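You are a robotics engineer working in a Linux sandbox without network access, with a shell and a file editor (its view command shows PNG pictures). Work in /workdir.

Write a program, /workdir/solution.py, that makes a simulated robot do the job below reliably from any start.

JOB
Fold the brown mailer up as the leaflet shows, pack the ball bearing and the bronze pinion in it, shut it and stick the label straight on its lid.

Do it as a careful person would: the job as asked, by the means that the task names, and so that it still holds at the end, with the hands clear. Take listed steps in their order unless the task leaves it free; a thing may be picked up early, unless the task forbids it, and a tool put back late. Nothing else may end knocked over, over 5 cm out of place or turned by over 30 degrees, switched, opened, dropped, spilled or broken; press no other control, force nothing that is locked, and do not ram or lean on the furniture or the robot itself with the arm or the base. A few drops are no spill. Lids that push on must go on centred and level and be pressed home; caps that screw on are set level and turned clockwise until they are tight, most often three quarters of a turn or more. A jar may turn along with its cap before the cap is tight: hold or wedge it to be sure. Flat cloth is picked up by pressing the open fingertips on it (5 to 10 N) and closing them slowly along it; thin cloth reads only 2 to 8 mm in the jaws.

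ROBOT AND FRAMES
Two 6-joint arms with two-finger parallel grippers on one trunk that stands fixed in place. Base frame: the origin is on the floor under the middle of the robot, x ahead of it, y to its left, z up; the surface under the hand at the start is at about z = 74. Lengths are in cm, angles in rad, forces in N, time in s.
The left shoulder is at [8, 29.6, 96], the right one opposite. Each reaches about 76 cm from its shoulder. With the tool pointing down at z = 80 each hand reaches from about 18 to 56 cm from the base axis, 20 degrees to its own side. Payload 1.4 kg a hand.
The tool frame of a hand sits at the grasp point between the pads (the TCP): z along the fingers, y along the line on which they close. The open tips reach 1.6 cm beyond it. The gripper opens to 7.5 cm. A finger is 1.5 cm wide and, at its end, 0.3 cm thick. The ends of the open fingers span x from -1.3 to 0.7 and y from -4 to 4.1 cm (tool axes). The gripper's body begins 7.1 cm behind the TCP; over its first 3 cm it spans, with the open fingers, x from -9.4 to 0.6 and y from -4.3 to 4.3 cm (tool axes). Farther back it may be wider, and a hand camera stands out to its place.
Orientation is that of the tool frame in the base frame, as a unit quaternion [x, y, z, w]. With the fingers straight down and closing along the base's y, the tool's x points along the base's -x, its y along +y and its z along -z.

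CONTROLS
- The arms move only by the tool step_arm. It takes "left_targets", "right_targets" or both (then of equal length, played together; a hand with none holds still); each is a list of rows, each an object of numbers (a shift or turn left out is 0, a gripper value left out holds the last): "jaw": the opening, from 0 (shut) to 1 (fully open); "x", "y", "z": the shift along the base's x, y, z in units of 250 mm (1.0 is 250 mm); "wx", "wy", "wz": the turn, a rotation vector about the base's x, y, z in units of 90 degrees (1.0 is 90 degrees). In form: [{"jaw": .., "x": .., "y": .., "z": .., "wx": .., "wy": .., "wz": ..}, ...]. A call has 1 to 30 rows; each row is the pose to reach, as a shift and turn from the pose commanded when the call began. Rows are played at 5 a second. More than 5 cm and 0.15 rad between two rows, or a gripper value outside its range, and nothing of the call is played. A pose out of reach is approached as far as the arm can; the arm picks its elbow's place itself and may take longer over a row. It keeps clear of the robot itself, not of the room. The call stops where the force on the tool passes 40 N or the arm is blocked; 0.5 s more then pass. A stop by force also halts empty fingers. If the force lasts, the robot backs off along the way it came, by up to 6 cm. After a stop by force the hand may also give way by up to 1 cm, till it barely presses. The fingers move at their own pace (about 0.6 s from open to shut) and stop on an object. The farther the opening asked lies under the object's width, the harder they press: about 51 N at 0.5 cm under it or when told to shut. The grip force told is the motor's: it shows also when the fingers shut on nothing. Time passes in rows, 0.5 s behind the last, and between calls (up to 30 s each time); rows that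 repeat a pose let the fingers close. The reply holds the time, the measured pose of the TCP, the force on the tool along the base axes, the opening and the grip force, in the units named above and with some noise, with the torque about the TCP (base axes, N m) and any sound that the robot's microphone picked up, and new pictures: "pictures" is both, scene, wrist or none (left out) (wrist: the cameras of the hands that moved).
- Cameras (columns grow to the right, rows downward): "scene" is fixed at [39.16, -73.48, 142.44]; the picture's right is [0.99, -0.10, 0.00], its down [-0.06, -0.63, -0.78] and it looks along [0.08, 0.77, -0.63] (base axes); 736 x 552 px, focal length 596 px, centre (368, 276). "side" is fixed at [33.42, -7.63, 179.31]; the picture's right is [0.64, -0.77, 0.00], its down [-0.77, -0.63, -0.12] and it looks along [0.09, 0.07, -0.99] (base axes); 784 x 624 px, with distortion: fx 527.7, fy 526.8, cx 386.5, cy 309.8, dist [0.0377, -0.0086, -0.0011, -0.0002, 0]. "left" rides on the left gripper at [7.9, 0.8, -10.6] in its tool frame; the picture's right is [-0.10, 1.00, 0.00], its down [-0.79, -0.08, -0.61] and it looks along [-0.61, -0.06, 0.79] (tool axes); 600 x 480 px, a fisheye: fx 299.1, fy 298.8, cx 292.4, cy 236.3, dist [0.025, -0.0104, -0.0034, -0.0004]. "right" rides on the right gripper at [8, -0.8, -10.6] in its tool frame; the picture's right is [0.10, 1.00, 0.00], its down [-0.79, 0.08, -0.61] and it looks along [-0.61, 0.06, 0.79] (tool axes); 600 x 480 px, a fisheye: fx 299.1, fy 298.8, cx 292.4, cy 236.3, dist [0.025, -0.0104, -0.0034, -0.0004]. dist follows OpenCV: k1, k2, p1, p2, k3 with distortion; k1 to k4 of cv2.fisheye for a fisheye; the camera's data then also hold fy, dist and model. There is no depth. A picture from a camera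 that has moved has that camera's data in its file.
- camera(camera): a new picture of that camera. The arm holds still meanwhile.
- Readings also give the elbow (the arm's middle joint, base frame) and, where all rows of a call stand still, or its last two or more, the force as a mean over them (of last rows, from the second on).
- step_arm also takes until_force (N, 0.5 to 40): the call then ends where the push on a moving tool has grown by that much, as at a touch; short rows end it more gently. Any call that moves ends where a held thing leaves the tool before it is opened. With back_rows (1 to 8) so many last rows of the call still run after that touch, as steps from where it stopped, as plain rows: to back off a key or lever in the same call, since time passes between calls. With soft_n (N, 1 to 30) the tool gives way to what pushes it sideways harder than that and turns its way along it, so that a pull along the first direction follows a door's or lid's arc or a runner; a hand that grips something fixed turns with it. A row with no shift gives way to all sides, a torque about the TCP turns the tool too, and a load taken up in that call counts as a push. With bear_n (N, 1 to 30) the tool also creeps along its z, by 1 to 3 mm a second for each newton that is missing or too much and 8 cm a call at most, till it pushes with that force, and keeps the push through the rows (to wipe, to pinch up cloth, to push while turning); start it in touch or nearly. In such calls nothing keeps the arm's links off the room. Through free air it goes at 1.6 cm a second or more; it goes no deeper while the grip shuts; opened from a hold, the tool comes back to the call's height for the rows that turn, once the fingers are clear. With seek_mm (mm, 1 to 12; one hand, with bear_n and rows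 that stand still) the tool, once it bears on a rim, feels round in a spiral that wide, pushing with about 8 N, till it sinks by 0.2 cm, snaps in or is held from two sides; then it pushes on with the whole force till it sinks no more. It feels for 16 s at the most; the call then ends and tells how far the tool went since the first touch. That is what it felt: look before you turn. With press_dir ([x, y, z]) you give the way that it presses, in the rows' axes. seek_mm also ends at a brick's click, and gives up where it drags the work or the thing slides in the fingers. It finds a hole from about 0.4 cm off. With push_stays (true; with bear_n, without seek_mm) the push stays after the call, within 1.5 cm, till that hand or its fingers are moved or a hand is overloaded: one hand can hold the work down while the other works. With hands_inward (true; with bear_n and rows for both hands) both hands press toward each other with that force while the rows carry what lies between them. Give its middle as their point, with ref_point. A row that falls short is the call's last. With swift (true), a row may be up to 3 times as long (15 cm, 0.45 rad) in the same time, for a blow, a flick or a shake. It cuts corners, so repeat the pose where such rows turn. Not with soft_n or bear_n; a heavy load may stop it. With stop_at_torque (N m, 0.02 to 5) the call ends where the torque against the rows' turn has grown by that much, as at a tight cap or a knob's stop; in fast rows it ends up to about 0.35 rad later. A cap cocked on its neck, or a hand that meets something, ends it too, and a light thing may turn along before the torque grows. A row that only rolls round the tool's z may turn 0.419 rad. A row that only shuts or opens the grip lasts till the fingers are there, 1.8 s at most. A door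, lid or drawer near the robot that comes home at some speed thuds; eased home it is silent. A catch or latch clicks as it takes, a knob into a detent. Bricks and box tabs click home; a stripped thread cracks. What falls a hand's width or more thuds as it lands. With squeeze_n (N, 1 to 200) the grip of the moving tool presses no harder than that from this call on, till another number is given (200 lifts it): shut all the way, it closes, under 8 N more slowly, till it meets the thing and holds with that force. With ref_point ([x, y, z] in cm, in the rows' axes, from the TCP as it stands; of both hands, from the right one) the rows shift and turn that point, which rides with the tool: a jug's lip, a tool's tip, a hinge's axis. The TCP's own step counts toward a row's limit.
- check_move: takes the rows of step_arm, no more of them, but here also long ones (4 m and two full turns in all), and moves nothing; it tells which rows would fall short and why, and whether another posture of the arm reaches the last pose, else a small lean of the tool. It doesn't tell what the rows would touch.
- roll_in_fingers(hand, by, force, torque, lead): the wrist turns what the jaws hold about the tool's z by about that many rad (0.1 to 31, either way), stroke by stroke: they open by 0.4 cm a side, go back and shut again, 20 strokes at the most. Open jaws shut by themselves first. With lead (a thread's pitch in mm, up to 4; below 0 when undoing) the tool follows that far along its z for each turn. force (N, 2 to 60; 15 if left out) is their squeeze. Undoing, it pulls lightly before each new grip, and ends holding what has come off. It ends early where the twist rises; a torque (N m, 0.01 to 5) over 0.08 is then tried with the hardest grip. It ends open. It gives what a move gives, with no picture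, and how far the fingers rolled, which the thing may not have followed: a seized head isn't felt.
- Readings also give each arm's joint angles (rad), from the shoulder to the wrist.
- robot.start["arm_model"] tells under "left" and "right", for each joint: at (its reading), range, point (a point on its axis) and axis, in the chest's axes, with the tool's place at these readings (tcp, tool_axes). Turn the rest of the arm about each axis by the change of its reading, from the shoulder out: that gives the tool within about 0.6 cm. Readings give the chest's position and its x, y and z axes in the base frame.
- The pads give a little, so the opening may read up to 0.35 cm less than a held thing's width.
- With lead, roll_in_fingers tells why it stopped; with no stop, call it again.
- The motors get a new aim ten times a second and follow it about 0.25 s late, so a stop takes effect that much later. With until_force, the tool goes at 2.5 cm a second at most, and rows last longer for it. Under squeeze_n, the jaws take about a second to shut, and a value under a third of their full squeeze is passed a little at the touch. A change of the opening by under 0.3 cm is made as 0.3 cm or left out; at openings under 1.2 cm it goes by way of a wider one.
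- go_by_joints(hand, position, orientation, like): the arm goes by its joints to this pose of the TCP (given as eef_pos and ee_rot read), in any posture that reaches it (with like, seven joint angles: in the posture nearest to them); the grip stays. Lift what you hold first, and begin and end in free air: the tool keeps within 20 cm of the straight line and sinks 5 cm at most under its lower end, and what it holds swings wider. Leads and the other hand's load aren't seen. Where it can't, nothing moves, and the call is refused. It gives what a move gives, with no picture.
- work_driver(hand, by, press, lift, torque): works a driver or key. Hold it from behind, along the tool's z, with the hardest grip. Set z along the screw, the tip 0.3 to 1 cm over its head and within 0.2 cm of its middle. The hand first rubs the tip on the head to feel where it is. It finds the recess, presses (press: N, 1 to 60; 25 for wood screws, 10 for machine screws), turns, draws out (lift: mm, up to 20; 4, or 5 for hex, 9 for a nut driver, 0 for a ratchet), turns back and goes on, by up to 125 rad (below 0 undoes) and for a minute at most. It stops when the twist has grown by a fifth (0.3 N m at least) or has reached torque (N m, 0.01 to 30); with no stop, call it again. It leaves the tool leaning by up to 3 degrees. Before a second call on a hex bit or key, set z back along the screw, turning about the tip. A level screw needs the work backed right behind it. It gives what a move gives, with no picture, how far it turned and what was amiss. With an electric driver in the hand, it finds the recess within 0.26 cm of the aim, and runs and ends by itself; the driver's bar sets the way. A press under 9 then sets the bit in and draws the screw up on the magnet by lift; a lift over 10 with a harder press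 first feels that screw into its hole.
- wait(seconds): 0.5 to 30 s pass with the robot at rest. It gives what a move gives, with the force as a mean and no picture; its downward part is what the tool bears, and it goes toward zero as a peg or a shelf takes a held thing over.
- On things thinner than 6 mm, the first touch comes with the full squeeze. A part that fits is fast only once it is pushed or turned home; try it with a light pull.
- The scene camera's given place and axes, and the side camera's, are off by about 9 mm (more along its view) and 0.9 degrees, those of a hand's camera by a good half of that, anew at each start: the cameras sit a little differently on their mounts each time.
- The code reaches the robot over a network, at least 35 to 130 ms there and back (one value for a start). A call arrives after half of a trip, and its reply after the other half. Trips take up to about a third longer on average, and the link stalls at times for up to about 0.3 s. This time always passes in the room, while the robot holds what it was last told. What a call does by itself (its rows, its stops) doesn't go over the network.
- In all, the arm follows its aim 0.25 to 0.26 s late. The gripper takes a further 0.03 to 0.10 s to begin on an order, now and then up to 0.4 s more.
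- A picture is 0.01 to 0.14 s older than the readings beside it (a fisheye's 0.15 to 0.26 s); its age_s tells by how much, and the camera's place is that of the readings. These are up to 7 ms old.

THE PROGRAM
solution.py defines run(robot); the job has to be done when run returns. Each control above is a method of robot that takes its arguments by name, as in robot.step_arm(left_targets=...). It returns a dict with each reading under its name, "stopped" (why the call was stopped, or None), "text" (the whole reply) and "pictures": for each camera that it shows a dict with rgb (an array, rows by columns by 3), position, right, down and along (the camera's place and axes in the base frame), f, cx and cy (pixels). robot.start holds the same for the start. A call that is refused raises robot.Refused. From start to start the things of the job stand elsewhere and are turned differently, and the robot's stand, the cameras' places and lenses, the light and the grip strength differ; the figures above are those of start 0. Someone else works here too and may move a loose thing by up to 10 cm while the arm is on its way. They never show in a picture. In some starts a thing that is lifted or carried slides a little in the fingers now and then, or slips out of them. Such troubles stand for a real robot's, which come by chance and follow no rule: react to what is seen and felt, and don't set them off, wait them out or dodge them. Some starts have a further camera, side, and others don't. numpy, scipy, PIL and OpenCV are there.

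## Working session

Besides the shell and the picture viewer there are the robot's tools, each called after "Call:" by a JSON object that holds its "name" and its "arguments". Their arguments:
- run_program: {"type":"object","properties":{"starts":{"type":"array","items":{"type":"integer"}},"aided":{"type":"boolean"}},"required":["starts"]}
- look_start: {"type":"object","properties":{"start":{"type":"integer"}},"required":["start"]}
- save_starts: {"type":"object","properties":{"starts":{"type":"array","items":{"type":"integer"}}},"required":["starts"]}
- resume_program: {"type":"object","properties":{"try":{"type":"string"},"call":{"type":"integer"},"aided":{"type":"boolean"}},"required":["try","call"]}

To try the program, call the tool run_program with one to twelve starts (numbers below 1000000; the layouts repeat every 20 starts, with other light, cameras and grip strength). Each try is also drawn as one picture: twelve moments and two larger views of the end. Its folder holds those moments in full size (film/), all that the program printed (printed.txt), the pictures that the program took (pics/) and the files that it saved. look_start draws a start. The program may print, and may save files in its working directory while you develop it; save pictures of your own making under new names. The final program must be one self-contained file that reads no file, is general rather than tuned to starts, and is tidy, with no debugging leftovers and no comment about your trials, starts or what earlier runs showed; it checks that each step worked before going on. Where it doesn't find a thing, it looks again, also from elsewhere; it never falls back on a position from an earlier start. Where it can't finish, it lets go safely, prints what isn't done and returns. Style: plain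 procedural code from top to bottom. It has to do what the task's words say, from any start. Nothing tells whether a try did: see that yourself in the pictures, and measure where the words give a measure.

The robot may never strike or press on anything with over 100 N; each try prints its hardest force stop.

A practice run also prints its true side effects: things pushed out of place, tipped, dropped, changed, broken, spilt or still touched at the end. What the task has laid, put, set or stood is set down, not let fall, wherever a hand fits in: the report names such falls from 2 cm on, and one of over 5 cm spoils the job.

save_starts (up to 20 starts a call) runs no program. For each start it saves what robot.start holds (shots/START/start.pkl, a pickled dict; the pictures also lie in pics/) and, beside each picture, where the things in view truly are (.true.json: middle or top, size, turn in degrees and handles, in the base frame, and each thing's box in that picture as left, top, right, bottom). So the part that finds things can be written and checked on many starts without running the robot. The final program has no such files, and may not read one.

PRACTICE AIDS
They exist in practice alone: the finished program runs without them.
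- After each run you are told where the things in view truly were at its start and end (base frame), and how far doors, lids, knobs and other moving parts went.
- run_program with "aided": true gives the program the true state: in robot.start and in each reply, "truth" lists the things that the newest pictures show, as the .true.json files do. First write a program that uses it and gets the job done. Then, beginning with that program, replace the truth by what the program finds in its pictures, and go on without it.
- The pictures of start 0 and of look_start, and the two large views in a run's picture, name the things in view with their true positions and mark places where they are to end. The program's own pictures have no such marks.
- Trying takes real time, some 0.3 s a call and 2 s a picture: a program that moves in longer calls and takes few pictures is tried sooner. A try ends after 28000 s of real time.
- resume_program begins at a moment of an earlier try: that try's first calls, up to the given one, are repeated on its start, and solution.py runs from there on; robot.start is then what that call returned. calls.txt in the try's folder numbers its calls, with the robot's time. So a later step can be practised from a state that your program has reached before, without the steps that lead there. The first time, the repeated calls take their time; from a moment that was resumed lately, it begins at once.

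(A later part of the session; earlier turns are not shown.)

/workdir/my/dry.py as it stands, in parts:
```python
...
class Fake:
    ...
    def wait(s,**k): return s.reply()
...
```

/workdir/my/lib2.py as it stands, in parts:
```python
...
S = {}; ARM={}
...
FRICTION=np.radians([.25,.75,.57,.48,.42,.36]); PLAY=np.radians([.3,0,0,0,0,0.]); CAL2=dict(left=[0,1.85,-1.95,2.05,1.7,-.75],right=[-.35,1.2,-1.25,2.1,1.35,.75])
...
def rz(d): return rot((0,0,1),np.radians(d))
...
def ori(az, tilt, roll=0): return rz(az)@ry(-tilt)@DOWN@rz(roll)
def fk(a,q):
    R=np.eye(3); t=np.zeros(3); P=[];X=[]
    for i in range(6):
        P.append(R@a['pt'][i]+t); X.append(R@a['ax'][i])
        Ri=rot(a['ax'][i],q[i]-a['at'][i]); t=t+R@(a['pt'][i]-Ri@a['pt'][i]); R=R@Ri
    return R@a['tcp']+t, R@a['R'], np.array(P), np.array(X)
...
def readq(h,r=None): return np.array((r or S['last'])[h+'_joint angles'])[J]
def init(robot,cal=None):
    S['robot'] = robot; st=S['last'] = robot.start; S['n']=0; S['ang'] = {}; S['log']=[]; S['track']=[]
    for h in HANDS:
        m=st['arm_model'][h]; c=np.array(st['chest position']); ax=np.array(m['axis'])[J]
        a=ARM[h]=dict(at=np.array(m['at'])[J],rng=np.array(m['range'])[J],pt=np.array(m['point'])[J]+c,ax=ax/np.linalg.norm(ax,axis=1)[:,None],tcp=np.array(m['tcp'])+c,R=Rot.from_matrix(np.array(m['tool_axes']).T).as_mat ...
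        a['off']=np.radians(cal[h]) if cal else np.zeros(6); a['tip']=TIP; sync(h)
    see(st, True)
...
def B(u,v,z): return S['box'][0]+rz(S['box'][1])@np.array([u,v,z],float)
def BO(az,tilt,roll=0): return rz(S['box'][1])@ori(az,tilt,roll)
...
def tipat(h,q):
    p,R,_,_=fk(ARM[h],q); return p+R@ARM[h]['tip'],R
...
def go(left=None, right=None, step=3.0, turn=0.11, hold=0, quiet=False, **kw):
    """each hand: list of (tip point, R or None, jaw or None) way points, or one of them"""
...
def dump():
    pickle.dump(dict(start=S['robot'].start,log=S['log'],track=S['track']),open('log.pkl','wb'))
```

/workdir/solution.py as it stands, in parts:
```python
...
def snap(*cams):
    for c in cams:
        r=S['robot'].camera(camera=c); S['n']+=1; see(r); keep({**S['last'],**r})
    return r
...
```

```bash
cd /workdir; ls; ls my runs; cat my/lib2.py
```

```text
my
pics
runs
shots
solution.py
start0
my:
a.png
b.png
dry.py
kin.py
lib0.py
lib1.py
lib2.py
mont.py
rec_007.pkl
sc_0.png
sc_12.png
sc_16.png
sc_4.png
sc_8.png
t1.py
t2.py
t3.py
t4.py
t5.py
t6.py
tmpl.npy
tmpl.py
vis.py

runs:
002_start2
003_start2
004_start2
005_start2
006_start2
007_start2
008_start2
009_start16
009_start19
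009_start7
010_start2
import numpy as np, cv2, json, time, pickle
from scipy.spatial.transform import Rotation as Rot
np.set_printoptions(precision=2, suppress=True, linewidth=200)
DOWN = np.diag([-1.0, 1.0, -1.0]); J=[0,1,3,4,5,6]; HANDS=('left','right')
S = {}; ARM={}
TIP=np.array([0.1,0,1.6])
FRICTION=np.radians([.25,.75,.57,.48,.42,.36]); PLAY=np.radians([.3,0,0,0,0,0.]); CAL2=dict(left=[0,1.85,-1.95,2.05,1.7,-.75],right=[-.35,1.2,-1.25,2.1,1.35,.75])
def rot(a, t):
    K = np.array([[0,-a[2],a[1]],[a[2],0,-a[0]],[-a[1],a[0],0]])
    return np.eye(3)+np.sin(t)*K+(1-np.cos(t))*K@K
def rz(d): return rot((0,0,1),np.radians(d))
def ry(d): return rot((0,1,0),np.radians(d))
def rx(d): return rot((1,0,0),np.radians(d))
def logm(R): return Rot.from_matrix(R).as_rotvec()
def ori(az, tilt, roll=0): return rz(az)@ry(-tilt)@DOWN@rz(roll)
def fk(a,q):
    R=np.eye(3); t=np.zeros(3); P=[];X=[]
    for i in range(6):
        P.append(R@a['pt'][i]+t); X.append(R@a['ax'][i])
        Ri=rot(a['ax'][i],q[i]-a['at'][i]); t=t+R@(a['pt'][i]-Ri@a['pt'][i]); R=R@Ri
    return R@a['tcp']+t, R@a['R'], np.array(P), np.array(X)
def ik(a,p,R,q,it=25):
    for _ in range(it):
        pp,RR,P,X=fk(a,q)
        e=np.r_[p-pp,20*logm(R@RR.T)]
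        if np.linalg.norm(e)<5e-3: break
        Jm=np.vstack([np.cross(X,pp-P).T,20*X.T])
        d=np.linalg.solve(Jm.T@Jm+.3*np.eye(6),Jm.T@e); d*=min(1,.4/np.abs(d).max())
        q=np.clip(q+d,a['rng'][:,0]+.06,a['rng'][:,1]-.06)
    return q,np.linalg.norm(e)
def readq(h,r=None): return np.array((r or S['last'])[h+'_joint angles'])[J]
def init(robot,cal=None):
    S['robot'] = robot; st=S['last'] = robot.start; S['n']=0; S['ang'] = {}; S['log']=[]; S['track']=[]
    for h in HANDS:
        m=st['arm_model'][h]; c=np.array(st['chest position']); ax=np.array(m['axis'])[J]
        a=ARM[h]=dict(at=np.array(m['at'])[J],rng=np.array(m['range'])[J],pt=np.array(m['point'])[J]+c,ax=ax/np.linalg.norm(ax,axis=1)[:,None],tcp=np.array(m['tcp'])+c,R=Rot.from_matrix(np.array(m['tool_axes']).T).as_matrix())
        a['off']=np.radians(cal[h]) if cal else np.zeros(6); a['tip']=TIP; sync(h)
    see(st, True)
def sync(h):
    a=ARM[h]; a['cmd']=readq(h); a['aim']=a['cmd']+a['off']; a['way']=np.zeros(6)
SHORT={'front wall':'F','back wall':'B','left front ear':'lfe','right front ear':'rfe','left back ear':'lbe','right back ear':'rbe','left outer wall':'lo','left wall top':'lt','left inner wall':'li','right outer wall':'ro','right wall top':'rt','right inner wall':'ri','lid':'LID','left lid wing':'lw','right lid wing':'rw','tuck flap':'tuck'}
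def see(r, setbox=False):
    T = {t['name']: t for t in r.get('truth', [])}
    S['T']=T
    if not T: return
    s=''
    if 'brown mailer' in T:
        m=T['brown mailer']; S['true']=(np.array(m['centre'][:2]+[74.0]), m['yaw']+90)
        if setbox: S['box']=S['true']
        s=f"{m['centre']} {m['yaw']+90:.0f} t{m['tilt']} "
    for n,t in T.items():
        if 'now' in t and n[13:] in SHORT:
            S['ang'][SHORT[n[13:]]]=t['now']
            if abs(t['now'])>0.5: s+=f"{SHORT[n[13:]]}={t['now']:.0f} "
    if S.get('say',1): print('   TRUE',s)
def B(u,v,z): return S['box'][0]+rz(S['box'][1])@np.array([u,v,z],float)
def BO(az,tilt,roll=0): return rz(S['box'][1])@ori(az,tilt,roll)
def tobox(p): return rz(-S['box'][1])@(p-S['box'][0])
def tipat(h,q):
    p,R,_,_=fk(ARM[h],q); return p+R@ARM[h]['tip'],R
def tipnow(h): return tipat(h,readq(h)+ARM[h]['off']-ARM[h]['way']*PLAY)
def go(left=None, right=None, step=3.0, turn=0.11, hold=0, quiet=False, **kw):
    """each hand: list of (tip point, R or None, jaw or None) way points, or one of them"""
    tg = {h: ([t] if isinstance(t,tuple) else t) for h, t in (('left', left), ('right', right)) if t is not None}
    K=max(len(t) for t in tg.values()); seq={h:[] for h in tg}
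    cur={h:tipat(h,ARM[h]['aim']) for h in tg}; qs={h:(ARM[h]['aim'],ARM[h]['way']) for h in tg}
    for k in range(K):
        n=1; nxt={}
        for h,t in tg.items():
            w=tuple(t[min(k,len(t)-1)])+(None,None); p=np.array(w[0],float); R=cur[h][1] if w[1] is None else w[1]
            nxt[h]=(p,R,w[2])
            n=max(n,int(np.ceil(np.linalg.norm(p-cur[h][0])/step-1e-2)),int(np.ceil(np.linalg.norm(logm(R@cur[h][1].T))/turn)))
        for h in tg:
            a=ARM[h]; (p0,R0),(p,R,j)=cur[h],nxt[h]; w=logm(R@R0.T)
            for i in range(1,n+1):
                Ri=Rot.from_rotvec(w*i/n).as_matrix()@R0
                q,e=ik(a,p0+(p-p0)*i/n-Ri@a['tip'],Ri,qs[h][0])
                if e>.2 and i==n: print('!! IK',h,tobox(p),round(e,1),np.degrees(q).round())
                way=np.clip(qs[h][1]+(q-qs[h][0])/np.radians(.4),-1,1); qs[h]=(q,way)
                seq[h].append((q,way,q-a['off']+way*(FRICTION+PLAY),j))
            cur[h]=(p,R)
    for h in tg: seq[h]+=[seq[h][-1]]*hold
    N=len(next(iter(seq.values()))); pics=kw.pop('pictures',None)
    for b in range(0,N,30):
        arg={}
        for h in tg:
            p0,R0,_,_=fk(ARM[h],ARM[h]['cmd']); rows=[]
            for q,way,c,j in seq[h][b:b+30]:
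                p,R,_,_=fk(ARM[h],c)
                row=dict(zip(('x','y','z','wx','wy','wz'),map(float,np.r_[(p-p0)/25,logm(R@R0.T)/(np.pi/2)])))
                if j is not None: row['jaw']=float(j)
                rows.append(row)
            arg[h+'_targets']=rows
        if pics and b+30>=N: arg['pictures']=pics
        r=S['robot'].step_arm(**arg,**kw); S['last']=r; S['n']+=1
        odd=[f'{k}: {v}' for k,v in r.items() if isinstance(v,str) and k not in('text',)]
        short=r['stopped'] or any('reach' in k or 'short' in str(v) for k,v in r.items() if k!='text' and isinstance(v,str))
        for h in tg:
            a=ARM[h]
            if short: sync(h)
            else:
                a['aim'],a['way'],a['cmd'],_=seq[h][min(b+30,N)-1]; S['track'].append((h,a['cmd'],a['way'],readq(h)))
        if short: break
    for h in tg:
        p,R=tipnow(h)
        if not quiet or short: print(S['n'],h[0],tobox(cur[h][0]).round(1),'got',tobox(p).round(1),'F',r[h+'_force'],*([r[h+'_width']] if r[h+'_width'] else []),*odd)
    if r['pictures']: see(r); keep(r)
    return r
def keep(r):
    S['log'].append({**{k:v for k,v in r.items() if k!='text'},'way':{h:ARM[h]['way'] for h in HANDS}})
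def snap(*cams):
    for c in cams:
        r=S['robot'].camera(camera=c); S['n']+=1; see(r); keep({**S['last'],**r})
    return r
def dump():
    pickle.dump(dict(start=S['robot'].start,log=S['log'],track=S['track']),open('log.pkl','wb'))
```

```bash
cd /workdir; cat my/kin.py; cat my/vis.py; cat my/dry.py; cat my/mont.py
```

```text
import numpy as np, pickle
from scipy.spatial.transform import Rotation as Rot
np.set_printoptions(precision=2, suppress=True, linewidth=200)
DOWN = np.diag([-1.0, 1.0, -1.0])
def rot(a, t):
    K = np.array([[0,-a[2],a[1]],[a[2],0,-a[0]],[-a[1],a[0],0]])
    return np.eye(3)+np.sin(t)*K+(1-np.cos(t))*K@K
def rz(d): return rot((0,0,1),np.radians(d))
def ry(d): return rot((0,1,0),np.radians(d))
def rx(d): return rot((1,0,0),np.radians(d))
def ori(az, tilt, roll=0): return rz(az)@ry(-tilt)@DOWN@rz(roll)
J=[0,1,3,4,5,6]
def load(start):
    A={}
    for h in ('left','right'):
        m=start['arm_model'][h]; c=np.array(start['chest position'])
        ax=np.array(m['axis'])[J]; ax/=np.linalg.norm(ax,axis=1)[:,None]
        A[h]=dict(at=np.array(m['at'])[J],rng=np.array(m['range'])[J],pt=np.array(m['point'])[J]+c,ax=ax,tcp=np.array(m['tcp'])+c,R=Rot.from_matrix(np.array(m['tool_axes']).T).as_matrix())
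    return A
def fk(a,q):
    R=np.eye(3); t=np.zeros(3); P=[];X=[]
    for i in range(6):
        P.append(R@a['pt'][i]+t); X.append(R@a['ax'][i])
        Ri=rot(a['ax'][i],q[i]-a['at'][i]); t=t+R@(a['pt'][i]-Ri@a['pt'][i]); R=R@Ri
    return R@a['tcp']+t, R@a['R'], np.array(P), np.array(X)
def ik(a,p,R,q0=None,it=60):
    q=a['at'].copy() if q0 is None else np.array(q0,float)
    for _ in range(it):
        pp,RR,P,X=fk(a,q)
        e=np.r_[p-pp,20*Rot.from_matrix(R@RR.T).as_rotvec()]
        if np.linalg.norm(e)<1e-2: break
        Jm=np.vstack([np.cross(X,pp-P).T,20*X.T])
        d=np.linalg.solve(Jm.T@Jm+1.0*np.eye(6),Jm.T@e); d*=min(1,.4/np.abs(d).max())
        q=np.clip(q+d,a['rng'][:,0],a['rng'][:,1])
    return q,np.linalg.norm(e)
ARMS=load(pickle.load(open('/workdir/shots/0/start.pkl','rb')))
import cv2,numpy as np,pickle
from kin import *
TABLE=74.0; CARD=0.28
def mirror(p): return [(u,-v) for u,v in p[::-1]]
def both(p): return p+mirror(p)
def make_panels():
    P={'base':(None,None,None,both([(-5.9,9.33),(5.9,9.33)])),
       'F':('base',(-5.9,0),(0,1),both([(-11.0,0.01),(-11.3,.8),(-12.0,1.15),(-12.0,9),(-5.9,9)])),
       'B':('base',(5.9,0),(0,-1),both([(5.9,9),(11.96,9)])),
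       'LID':('B',(11.96,0),(0,-1),both([(11.96,8.23),(23.4,8.23)])),
       'tuck':('LID',(23.4,0),(0,-1),both([(23.4,7.7),(26.7,7.7),(27.8,7.4),(28.6,6.6),(28.9,5.5)]))}
    side={'fe':('F',9,[(-11.8,9),(-11.6,12),(-10.2,14.3),(-6.2,14.3),(-6.2,9)]),
          'be':('B',9,[(6.2,9),(6.2,14.3),(10.2,14.3),(11.6,12),(11.8,9)]),
          'o':('base',9.33,[(-6,9.33),(-6,15.44),(6,15.44),(6,9.33)]),
          't':('*o',15.44,[(-5.65,15.44),(-5.65,16.11),(5.65,16.11),(5.65,15.44)]),
          'i':('*t',16.11,[(-5.65,16.11),(-5.3,22.0),(5.3,22.0),(5.65,16.11)]),
          'w':('LID',8.23,[(12.3,8.23),(12.9,9.8),(14.3,11.4),(17.1,13.4),(21.1,13.4),(22.8,8.23)])}
    for s,k in (('l',1),('r',-1)):
        for n,(par,v,poly) in side.items():
            P[s+n]=(par.replace('*',s),(0,k*v),(k,0),poly if k>0 else mirror(poly))
    return P
PANELS=make_panels(); NAMES=list(PANELS)
def frames(box,ang):
    """panel -> (R,t) taking flat coords (mid-plane z=0) to the world"""
    T={'base':(rz(box[2]),np.array([box[0],box[1],TABLE+CARD/2]))}
    for n,(par,pt,ax,_) in PANELS.items():
        if par:
            R,t=T[par]; H=rot((*ax,0),np.radians(ang.get(n,0))); p=np.array([*pt,0.])
            T[n]=(R@H,t+R@(p-H@p))
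    return T
def camera(pic):
    c=dict(pic); c['R']=Rot.from_matrix(np.array([pic['right'],pic['down'],pic['along']]).T).as_matrix(); c['p']=np.array(pic['position'],float); return c
def project(c,P):
    d=(P-c['p'])@c['R']; x,y,z=d[...,0],d[...,1],d[...,2]
    if c.get('model')=='fisheye':
        r=np.maximum(np.hypot(x,y),1e-9); t=np.arctan2(r,z); k=c['dist']; s=t*(1+k[0]*t**2+k[1]*t**4+k[2]*t**6+k[3]*t**8)/r; s=np.where(t<1.25,s,1e3); x=x*s;y=y*s
    else:
        x=x/z;y=y/z
        if 'dist' in c:
            k=c['dist']; r2=x*x+y*y; s=1+k[0]*r2+k[1]*r2*r2+k[4]*r2**3
            x,y=x*s+2*k[2]*x*y+k[3]*(r2+2*x*x),y*s+k[2]*(r2+2*y*y)+2*k[3]*x*y
    return np.stack([c['cx']+c['f']*x,c['cy']+c.get('fy',c['f'])*y],-1)
def inside(poly,q):
    a=np.array(poly); b=np.roll(a,-1,0); x=q[...,0,None]; y=q[...,1,None]
    return (((a[:,1]>y)!=(b[:,1]>y))&(x<a[:,0]+(y-a[:,1])*(b[:,0]-a[:,0])/(b[:,1]-a[:,1]+1e-12))).sum(-1)%2==1
def outline(step=0.5):
    pts=[];nrm=[];own=[];seg=[]
    for n,(_,_,_,poly) in PANELS.items():
        a=np.array(poly,float)
        for k,(p,q) in enumerate(zip(a,np.roll(a,-1,0))):
            L=np.linalg.norm(q-p); m=int(round(L/step))
            for i in range(m): pts.append(p+(q-p)*(i+.5)/m); nrm.append(np.array([-(q-p)[1],(q-p)[0]])/L); own.append(NAMES.index(n)); seg.append(k)
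    return np.array(pts),np.array(nrm),np.array(own),np.array(seg)
PTS,NRM,OWN,SEG=outline()
FREE=~np.any([inside(p[3],PTS+NRM*d) for p in PANELS.values() for d in (.05,.5)],0)
def sample(im,q): 
    q=np.asarray(q,'f4'); return cv2.remap(im,q.reshape(len(q),-1,2),None,cv2.INTER_LINEAR).reshape(q.shape[:-1]+im.shape[2:])
def fit_flat(pic,box,verbose=False,reach=(30,20,12,8,5,3,3,2,2),c=None):
    c=c or camera(pic); im=cv2.GaussianBlur(pic['rgb'].astype('f4'),(0,0),.8)
    rg=(im[...,0]-im[...,1])/(im[...,0]+im[...,1]+20); gb=(im[...,1]-im[...,2])/(im[...,1]+im[...,2]+20)
    R,t=frames(box,{})['base']; k=np.where(FREE)[0]
    P=np.c_[PTS[k],np.full(len(k),CARD/2)]@R.T+t; N=np.c_[NRM[k],np.zeros(len(k))]@R.T; D=np.cross(N,[0,0,1])
    for r in reach:
        q=project(c,P); d=project(c,P+.01*D)-q; n=np.c_[-d[:,1],d[:,0]]; n/=np.linalg.norm(n,axis=1)[:,None]+1e-12
        n*=np.sign(((project(c,P+.01*N)-q)*n).sum(1))[:,None]
        s=np.arange(-r-6,r+6.1,.5); Q=q[:,None]+s[:,None]*n[:,None]
        red=np.log(sample(im[...,0].copy(),Q)+15); h=sample(rg,Q); lum=sample(im[...,1].copy(),Q)
        g=(red[:,10:-14]-red[:,14:-10]); ok=(h[:,6:-18]>.02)&(np.minimum(h[:,24:],h[:,20:-4])<-.03)&(lum[:,6:-18]>70)
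        sc=np.where(ok,g,0)*np.exp(-.5*(s[12:-12]/r)**2); j=sc.argmax(1); i=np.arange(len(j)); good=(sc[i,j]>.08)&(j>0)&(j<g.shape[1]-1)
        j=np.clip(j,1,g.shape[1]-2); den=g[i,j-1]-2*g[i,j]+g[i,j+1]; e=s[12:-12][j]+np.clip(.25*(g[i,j-1]-g[i,j+1])/np.minimum(den,-1e-6),-.5,.5)
        G=np.stack([((project(c,P+.01*a)-q)*n).sum(1)/.01 for a in np.eye(3)],1)
        Jm=-np.c_[G,np.cross(P-c['p'],G)]; x=np.zeros(6)
        for _ in range(6):
            res=e-Jm@x; w=good/(1+(res/max(r/5,.5))**2)
            x=np.linalg.solve((Jm.T*w)@Jm+np.diag([3,3,3,300,300,300.])*r/5,(Jm.T*w)@e)
        c['p']=c['p']+x[:3]; c['R']=Rot.from_rotvec(x[3:]).as_matrix()@c['R']
    res=e-Jm@x; good&=np.abs(res)<4
    return c,dict(n=good.sum(),rms=np.median(np.abs(res[good])) if good.any() else 9,k=k[good],cm=(res/((G*N).sum(1)))[good],q=(q+e[:,None]*n)[good],w=((G*N).sum(1))[good])
def draw(pic,c,box,ang={},col=(255,0,0),sc=1):
    o=cv2.resize(pic['rgb'][...,::-1].copy(),None,fx=sc,fy=sc,interpolation=cv2.INTER_CUBIC); T=frames(box,ang)
    for i,n in enumerate(NAMES):
        for q in project(c,np.c_[PTS[OWN==i],np.full((OWN==i).sum(),CARD/2)]@T[n][0].T+T[n][1]):
            if abs(q).max()<2000: cv2.circle(o,tuple(np.round(((q+.5)*sc-.5)*16).astype(int)),12,col,-1,cv2.LINE_AA,4)
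    return o
"""dry run of solution.py against a robot that goes exactly where it is told"""
import sys,pickle,json,glob,numpy as np,importlib.util
from scipy.spatial.transform import Rotation as Rot
sys.path.insert(0,'/workdir/my'); import kin
class Fake:
    class Refused(Exception): pass
    def __init__(s,n):
        s.start=pickle.load(open(f'/workdir/shots/{n}/start.pkl','rb')); s.A=kin.load(s.start)
        s.start['truth']=[t for f in glob.glob(f'/workdir/shots/{n}/pics/*.true.json') for t in json.load(open(f))['things']]
        s.q={h:np.array(s.start[h+'_joint angles'])[kin.J] for h in s.A}; s.t=0
    def reply(s):
        r={k:v for k,v in s.start.items() if k not in('truth','arm_model')}; r['pictures']={}
        for h in s.A: r[h+'_joint angles']=list(np.insert(s.q[h],2,0))
        return r
    def step_arm(s,**k):
        for h in s.A:
            if h+'_targets' in k:
                p0,R0,_,_=kin.fk(s.A[h],s.q[h]); last=np.zeros(6)
                for row in k[h+'_targets']:
                    x=np.array([row[a] for a in('x','y','z','wx','wy','wz')])*np.r_[[25]*3,[np.pi/2]*3]
                    if np.linalg.norm(x[:3]-last[:3])>5 or (Rot.from_rotvec(x[3:])*Rot.from_rotvec(last[3:]).inv()).magnitude()>.15: print('!! row too long',x-last)
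                    last=x; s.q[h],e=kin.ik(s.A[h],p0+x[:3],Rot.from_rotvec(x[3:]).as_matrix()@R0,s.q[h])
        return s.reply()
    def camera(s,**k): return dict(pictures={},truth=[])
    def wait(s,**k): return s.reply()
spec=importlib.util.spec_from_file_location('sol','/workdir/solution.py'); m=importlib.util.module_from_spec(spec); spec.loader.exec_module(m)
m.dump=lambda:None
m.run(Fake(int(sys.argv[1])))
#!/usr/bin/env python3
"""mont.py RUN CAM [sel] [cols] [scale] [crop x0,y0,x1,y1] [gamma] -> my/a.png ; RUN = number or 'last'; CAM regex; sel python slice or list"""
import sys,glob,os,re,cv2,numpy as np
out='/workdir/my/a.png'
if os.path.exists(out): os.remove(out)
a=sys.argv[1:]+[None]*7
runs=sorted(glob.glob('/workdir/runs/*'),key=lambda p:int(os.path.basename(p).split('_')[0]))
run=runs[int(a[0].replace('last','-1'))] if a[0][0] in 'l-' else [r for r in runs if int(os.path.basename(r).split('_')[0])==int(a[0])][0]
if a[1]=='film': fs=sorted(glob.glob(run+'/film/*.png'))
elif a[1].startswith('own'): fs=sorted(f for f in glob.glob(run+'/**/*.jpg',recursive=True) if re.search(a[1][3:],os.path.basename(f)))
else: fs=sorted(f for f in glob.glob(run+'/pics/*.png') if re.search(a[1],os.path.basename(f)))
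print(run,len(fs))
if a[2] and a[2]!='-':
    fs=eval('fs[%s]'%a[2]) if ':' in a[2] else [fs[int(k)] for k in a[2].split(',')]
cols=int(a[3] or 3); sc=float(a[4] or 1); g=float(a[6] or 1)
ims=[]
for f in fs:
    im=cv2.imread(f)
    if re.search('pics/.*(left|right)',f): im=im[::-1,::-1].copy()
    if a[5] and a[5]!='-':
        x0,y0,x1,y1=map(int,a[5].split(',')); im=im[y0:y1,x0:x1]
    im=cv2.resize(im,None,fx=sc,fy=sc,interpolation=cv2.INTER_CUBIC if sc>1 else cv2.INTER_AREA)
    im=(255*(im/255.)**g).astype(np.uint8)
    cv2.putText(im,os.path.basename(f)[:-4],(4,16),0,.5,(0,255,255),1); ims.append(im)
H=max(i.shape[0] for i in ims); W=max(i.shape[1] for i in ims)
M=np.zeros((H*((len(ims)+cols-1)//cols),W*cols,3),np.uint8)
for k,im in enumerate(ims): M[k//cols*H:k//cols*H+im.shape[0],k%cols*W:k%cols*W+im.shape[1]]=im
cv2.imwrite(out,M); print(M.shape)
```

View /workdir/start0/pics/000_scene.png

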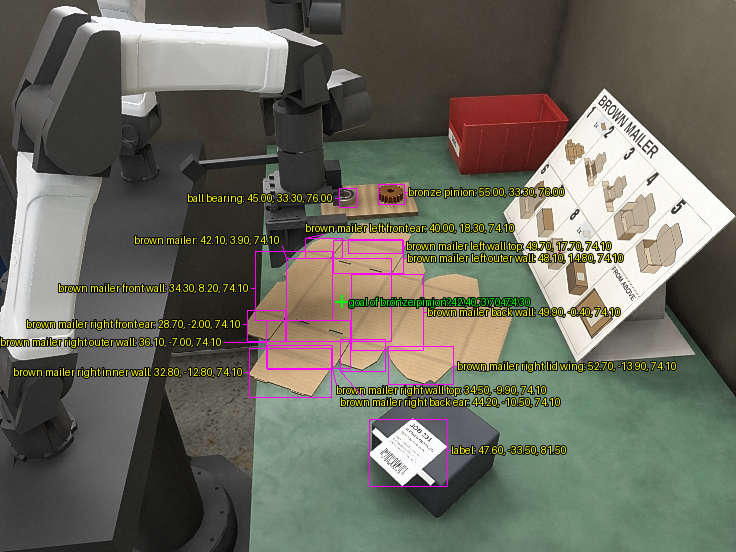

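```bash
cd /workdir; python3 - <<'E'
s=open('my/lib2.py').read()
s=s.replace("def readq(","KP=np.array([80,80,80,10,10,10.])\ndef give(a,q,F):\n    p,R,P,X=fk(a,q); return np.cross(X,p+R@a['tip']-P)@F/100/KP\ndef readq(")
s=s.replace("a['way']=np.zeros(6)","a['way']=np.zeros(6); a['F']=np.zeros(3)")
s=s.replace("cur={h:tipat(h,ARM[h]['aim']) for h in tg}","cur={h:tipat(h,ARM[h]['aim'])+(ARM[h]['F'],) for h in tg}")
s=s.replace("+(None,None); p=","+(None,None,None); p=")
s=s.replace("nxt[h]=(p,R,w[2])","F=np.zeros(3) if w[3] is None else np.array(w[3],float); nxt[h]=(p,R,w[2],F); n=max(n,int(np.ceil(np.linalg.norm(F-cur[h][2])/5)))")
s=s.replace("(p0,R0),(p,R,j)=cur[h],nxt[h]","(p0,R0,F0),(p,R,j,F)=cur[h],nxt[h]")
s=s.replace("q-a['off']+way*(FRICTION+PLAY),j))","q-a['off']+way*(FRICTION+PLAY)+give(a,q,F0+(F-F0)*i/n),j))")
s=s.replace("cur[h]=(p,R)\n","cur[h]=(p,R,F)\n")
s=s.replace("S['track'].append((h,a['cmd'],a['way'],readq(h)))","a['F']=cur[h][2]; S['track'].append((h,a['cmd'],a['way'],readq(h),r[h+'_force'],r[h+'_ft_torque']))")
open('my/lib3.py','w').write(s)
E
cat my/lib3.py > solution.py; cat >> solution.py <<'E'
def run(robot):
    init(robot,CAL2)
    # stiffness: press on the bare table with the left hand
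    P=np.array([38,27,74.]); R=ori(-10,15)
    go(left=(P+[0,0,4],R,0),right=(B(0,-5,8),BO(55,25),0),quiet=1)
    go(left=(P+[0,0,0],R,0),hold=2,quiet=1)
    for d in ([0,0,-2.5],[1,0,-2.5],[-1,0,-2.5],[0,0,-2.5],[0,1.5,-2.5],[0,-1.5,-2.5],[0,0,-2.5]):
        r=go(left=(P+d,R,0),hold=3)
    print('truth' in r, len(r.get('truth',[])))
    go(left=(P+[0,0,-2.5],R@rz(8),.5),hold=3)
    go(left=(P+[0,0,-2.5],R@rz(-8),.5),hold=3)
    go(left=(P+[0,0,3],R,0),quiet=1)
    A=[];T=[]
    for h,c,w,q,F,M in S['track']:
        p,RR,PP,X=fk(ARM[h],q); A.append(c-q); T.append(np.cross(X,p-PP)@F/100+X@M)
    A=np.array(A);T=np.array(T)
    for j in range(6): print(j,np.polyfit(A[2:,j],T[2:,j],1),np.degrees(A[2:,j]).round(1),T[2:,j].round(2))
    dump()
E
python3 my/dry.py 2 2>&1 | grep -E '!!|Error'
```

```text
(no output)
```

Call:
{"name": "run_program", "arguments": {"starts": [2], "aided": true}}

```text
start 2: the program ran to its end; ended at 18 s after 12 calls; force stops 0; side effects: none; picture: runs/011_start2/film.png
truly, at the start (base frame, cm): brown mailer middle [43.0, -0.7, 74.1], turned -83.0 degrees; ball bearing middle [45.4, 35.4, 76.0], turned -93.0 degrees; brown mailer inside top [43.4, -0.7, 74.3], turned -83.0 degrees; bronze pinion middle [55.4, 35.0, 76.0], turned -93.0 degrees; label middle [47.3, -33.3, 81.5], turned -70.0 degrees; brown mailer right front ear middle [35.6, -13.3, 74.1], turned to -0.0 degrees (shut 90.0, open 0.0); brown mailer front wall middle [34.1, -1.8, 74.1], turned to 0.0 degrees (shut 90.0, open 0.0); brown mailer right outer wall middle [44.4, -13.0, 74.1], turned to -0.0 degrees (shut 90.0, open 0.0); brown mailer right wall top middle [44.8, -16.4, 74.1], turned to 0.0 degrees (shut 90.0, open 0.0); brown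 mailer right inner wall middle [45.2, -19.7, 74.1], turned to 0.0 degrees (shut 90.0, open 0.0); brown mailer left front ear middle [32.9, 9.8, 74.1], turned to -0.0 degrees (shut 90.0, open 0.0); brown mailer right back ear middle [53.1, -11.2, 74.1], turned to 0.0 degrees (shut 90.0, open 0.0); brown mailer back wall middle [51.9, 0.3, 74.1], turned to -0.0 degrees (shut 90.0, open 0.0); brown mailer left outer wall middle [41.5, 11.6, 74.1], turned to -0.0 degrees (shut 90.0, open 0.0); label feeder middle [51.5, -31.7, 77.7], turned -70.0 degrees; brown mailer left wall top middle [41.1, 15.0, 74.1], turned to 0.0 degrees (shut 90.0, open 0.0)
truly, at the end (base frame, cm): brown mailer middle [43.0, -0.7, 74.1], turned -83.0 degrees; ball bearing middle [45.4, 35.4, 76.0], turned -93.0 degrees; brown mailer inside top [43.4, -0.7, 74.3], turned -83.0 degrees; bronze pinion middle [55.4, 35.0, 76.0], turned -93.0 degrees; label middle [47.3, -33.3, 81.5], turned -70.0 degrees; brown mailer left inner wall middle [40.7, 18.3, 74.1], turned to 0.0 degrees (shut 90.0, open 0.0); brown mailer right outer wall middle [44.4, -13.0, 74.1], turned to -0.0 degrees (shut 90.0, open 0.0); brown mailer left wall top middle [41.1, 15.0, 74.1], turned to 0.0 degrees (shut 90.0, open 0.0); brown mailer front wall middle [34.1, -1.8, 74.1], turned to 0.0 degrees (shut 90.0, open 0.0); brown mailer right wall top middle [44.8, -16.4, 74.1], turned to 0.0 degrees (shut 90.0, open 0.0); brown mailer right front ear middle [35.6, -13.3, 74.1], turned to -0.0 degrees (shut 90.0, open 0.0); brown mailer back wall middle [51.9, 0.3, 74.1], turned to -0.0 degrees (shut 90.0, open 0.0); brown mailer right back ear middle [53.1, -11.2, 74.1], turned to 0.0 degrees (shut 90.0, open 0.0);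 parts board middle [50.4, 35.2, 74.6], turned -93.0 degrees; brown mailer left outer wall middle [41.5, 11.6, 74.1], turned to -0.0 degrees (shut 90.0, open 0.0); brown mailer right inner wall middle [45.2, -19.7, 74.1], turned to 0.0 degrees (shut 90.0, open 0.0)
truly, parts that move: brown mailer right front ear turns from 90 (shut) to 0 (open) degrees: -0 at the start, -0 to -0 on the way, -0 at the end; brown mailer front wall turns from 90 (shut) to 0 (open) degrees: 0 at the start, 0 to 0 on the way, 0 at the end; brown mailer right outer wall turns from 90 (shut) to 0 (open) degrees: -0 at the start, -0 to -0 on the way, -0 at the end; brown mailer right wall top turns from 90 (shut) to 0 (open) degrees: 0 at the start, 0 to 0 on the way, 0 at the end; brown mailer right inner wall turns from 90 (shut) to 0 (open) degrees: 0 at the start, 0 to 0 on the way, 0 at the end; brown mailer left front ear turns from 90 (shut) to 0 (open) degrees: -0 at the start, -0 to -0 on the way, -0 at the end; brown mailer right back ear turns from 90 (shut) to 0 (open) degrees: 0 at the start, 0 to 0 on the way, 0 at the end; brown mailer back wall turns from 90 (shut) to 0 (open) degrees: -0 at the start, -0 to -0 on the way, -0 at the end
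   TRUE [43.0, -0.7, 74.1] 7 t0 
3 l [-1.6 28.1 -2.5] got [-1.8 28.1 -0.4] F [-6.8, 1.1, 26.7]
4 l [-0.6 28.  -2.5] got [-1.8 28.2 -0.4] F [-6.6, 1.0, 23.9]
5 l [-2.6 28.2 -2.5] got [-1.8 28.1 -0.3] F [-3.1, 0.2, 19.7]
6 l [-1.6 28.1 -2.5] got [-1.8 28.1 -0.4] F [-6.4, 0.2, 25.5]
7 l [-1.4 29.6 -2.5] got [-1.8 28.1 -0.4] F [-3.9, -2.5, 21.3]
8 l [-1.8 26.6 -2.5] got [-1.8 27.9 -0.4] F [-5.7, 3.5, 22.5]
9 l [-1.6 28.1 -2.5] got [-1.8 27.9 -0.4] F [-3.3, -0.1, 20.9]
True 16
10 l [-1.6 28.1 -2.5] got [-2.5 26.6 -0.3] F [-6.0, -3.7, 23.0] 3.74
11 l [-1.6 28.1 -2.5] got [-2.  26.3 -0.2] F [-4.2, -2.8, 22.5] 3.76
0 [-53.84   0.1 ] [ 0.   0.2 -0.1  0.3 -0.  -0.9  0.9 -0.5 -0.7 -1.1  0.3] [ 0.04 -0.04 -0.05  0.02  0.21  0.89 -0.85  0.12  1.34  1.03 -0.16]
1 [-70.98  -0.21] [ 0.9  5.1  4.5  3.2  4.5  4.1  4.6  4.1  4.2  4.4 -0.5] [-0.58 -6.31 -5.54 -5.02 -6.11 -5.32 -5.21 -5.36 -5.49 -5.66  0.15]
2 [-49.38  -0.76] [ 0.1  0.7  0.4  1.7  0.7  1.2  0.4  1.4  1.6  1.1 -0.8] [-0.58 -1.62 -1.06 -2.09 -1.62 -1.94 -1.12 -2.14 -1.55 -2.11  0.05]
3 [-10.52  -0.15] [-0.2 -5.  -7.2 -4.4 -5.6 -5.7 -5.4 -5.9 -6.7 -5.4  0.1] [-0.2   1.15  1.48  0.29  1.12  0.65  1.2   0.5   0.99  0.65 -0.03]
4 [-11.51  -0.01] [ 0.3  0.3  0.2  0.3  0.1  2.8 -2.1 -0.1  3.1  3.5  0.3] [-0.03 -0.05 -0.05 -0.07 -0.17 -0.72  0.49 -0.12 -0.54 -0.64  0.06]
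5 [-7.35  0.03] [ 0.2  0.3 -0.   0.4  0.1 -1.6  1.  -0.6 -2.5 -1.1 -0.3] [-0.02 -0.02  0.01  0.06  0.03  0.25 -0.14  0.08  0.31  0.24  0.04]
```

```bash
cd /workdir
cat my/lib3.py > solution.py; cat >> solution.py <<'E'
def run(robot):
    init(robot,CAL2)
    H=BO(60,25); ARM['left']['tip']=np.array([.1,-3.75,1.6]); R=BO(0,15,90)
    go(left=(B(-14,6,8),R,1),right=(B(2,-7,6),H,0),quiet=1)
    go(left=(B(-13.5,6,1.5),R,1),right=(B(2,-7,0.2),H,0),quiet=1)
    go(left=(B(-13,6,-.1),R,1,[0,0,-1]),right=(B(2,-7,0),H,0,[0,0,-15]),hold=2,pictures='scene')
    def arc(t,r=6.1): return B(-5.9-r*np.cos(np.radians(t)),6,r*np.sin(np.radians(t))-.1)
    def rad(t,n,m=0): t=np.radians(t); return rz(S['box'][1])@np.array([n*np.cos(t)+m*np.sin(t),0,-n*np.sin(t)+m*np.cos(t)])
    go(left=(arc(0),R,1,rad(0,5)),step=.5,hold=2,pictures='both')
    for t0,t in ((0,10),(10,25),(25,45),(45,70)):
        go(left=[(arc(x),R,1,rad(x,5)) for x in np.linspace(t0,t,5)[1:]],step=.5,hold=1,pictures='both')
    go(left=(arc(60,10),R,1),hold=2,pictures='scene')
    robot.wait(seconds=5); snap('scene')
    dump()
E
python3 my/dry.py 2 2>&1 | grep -E '!!|Error'
```

```text
(no output)
```

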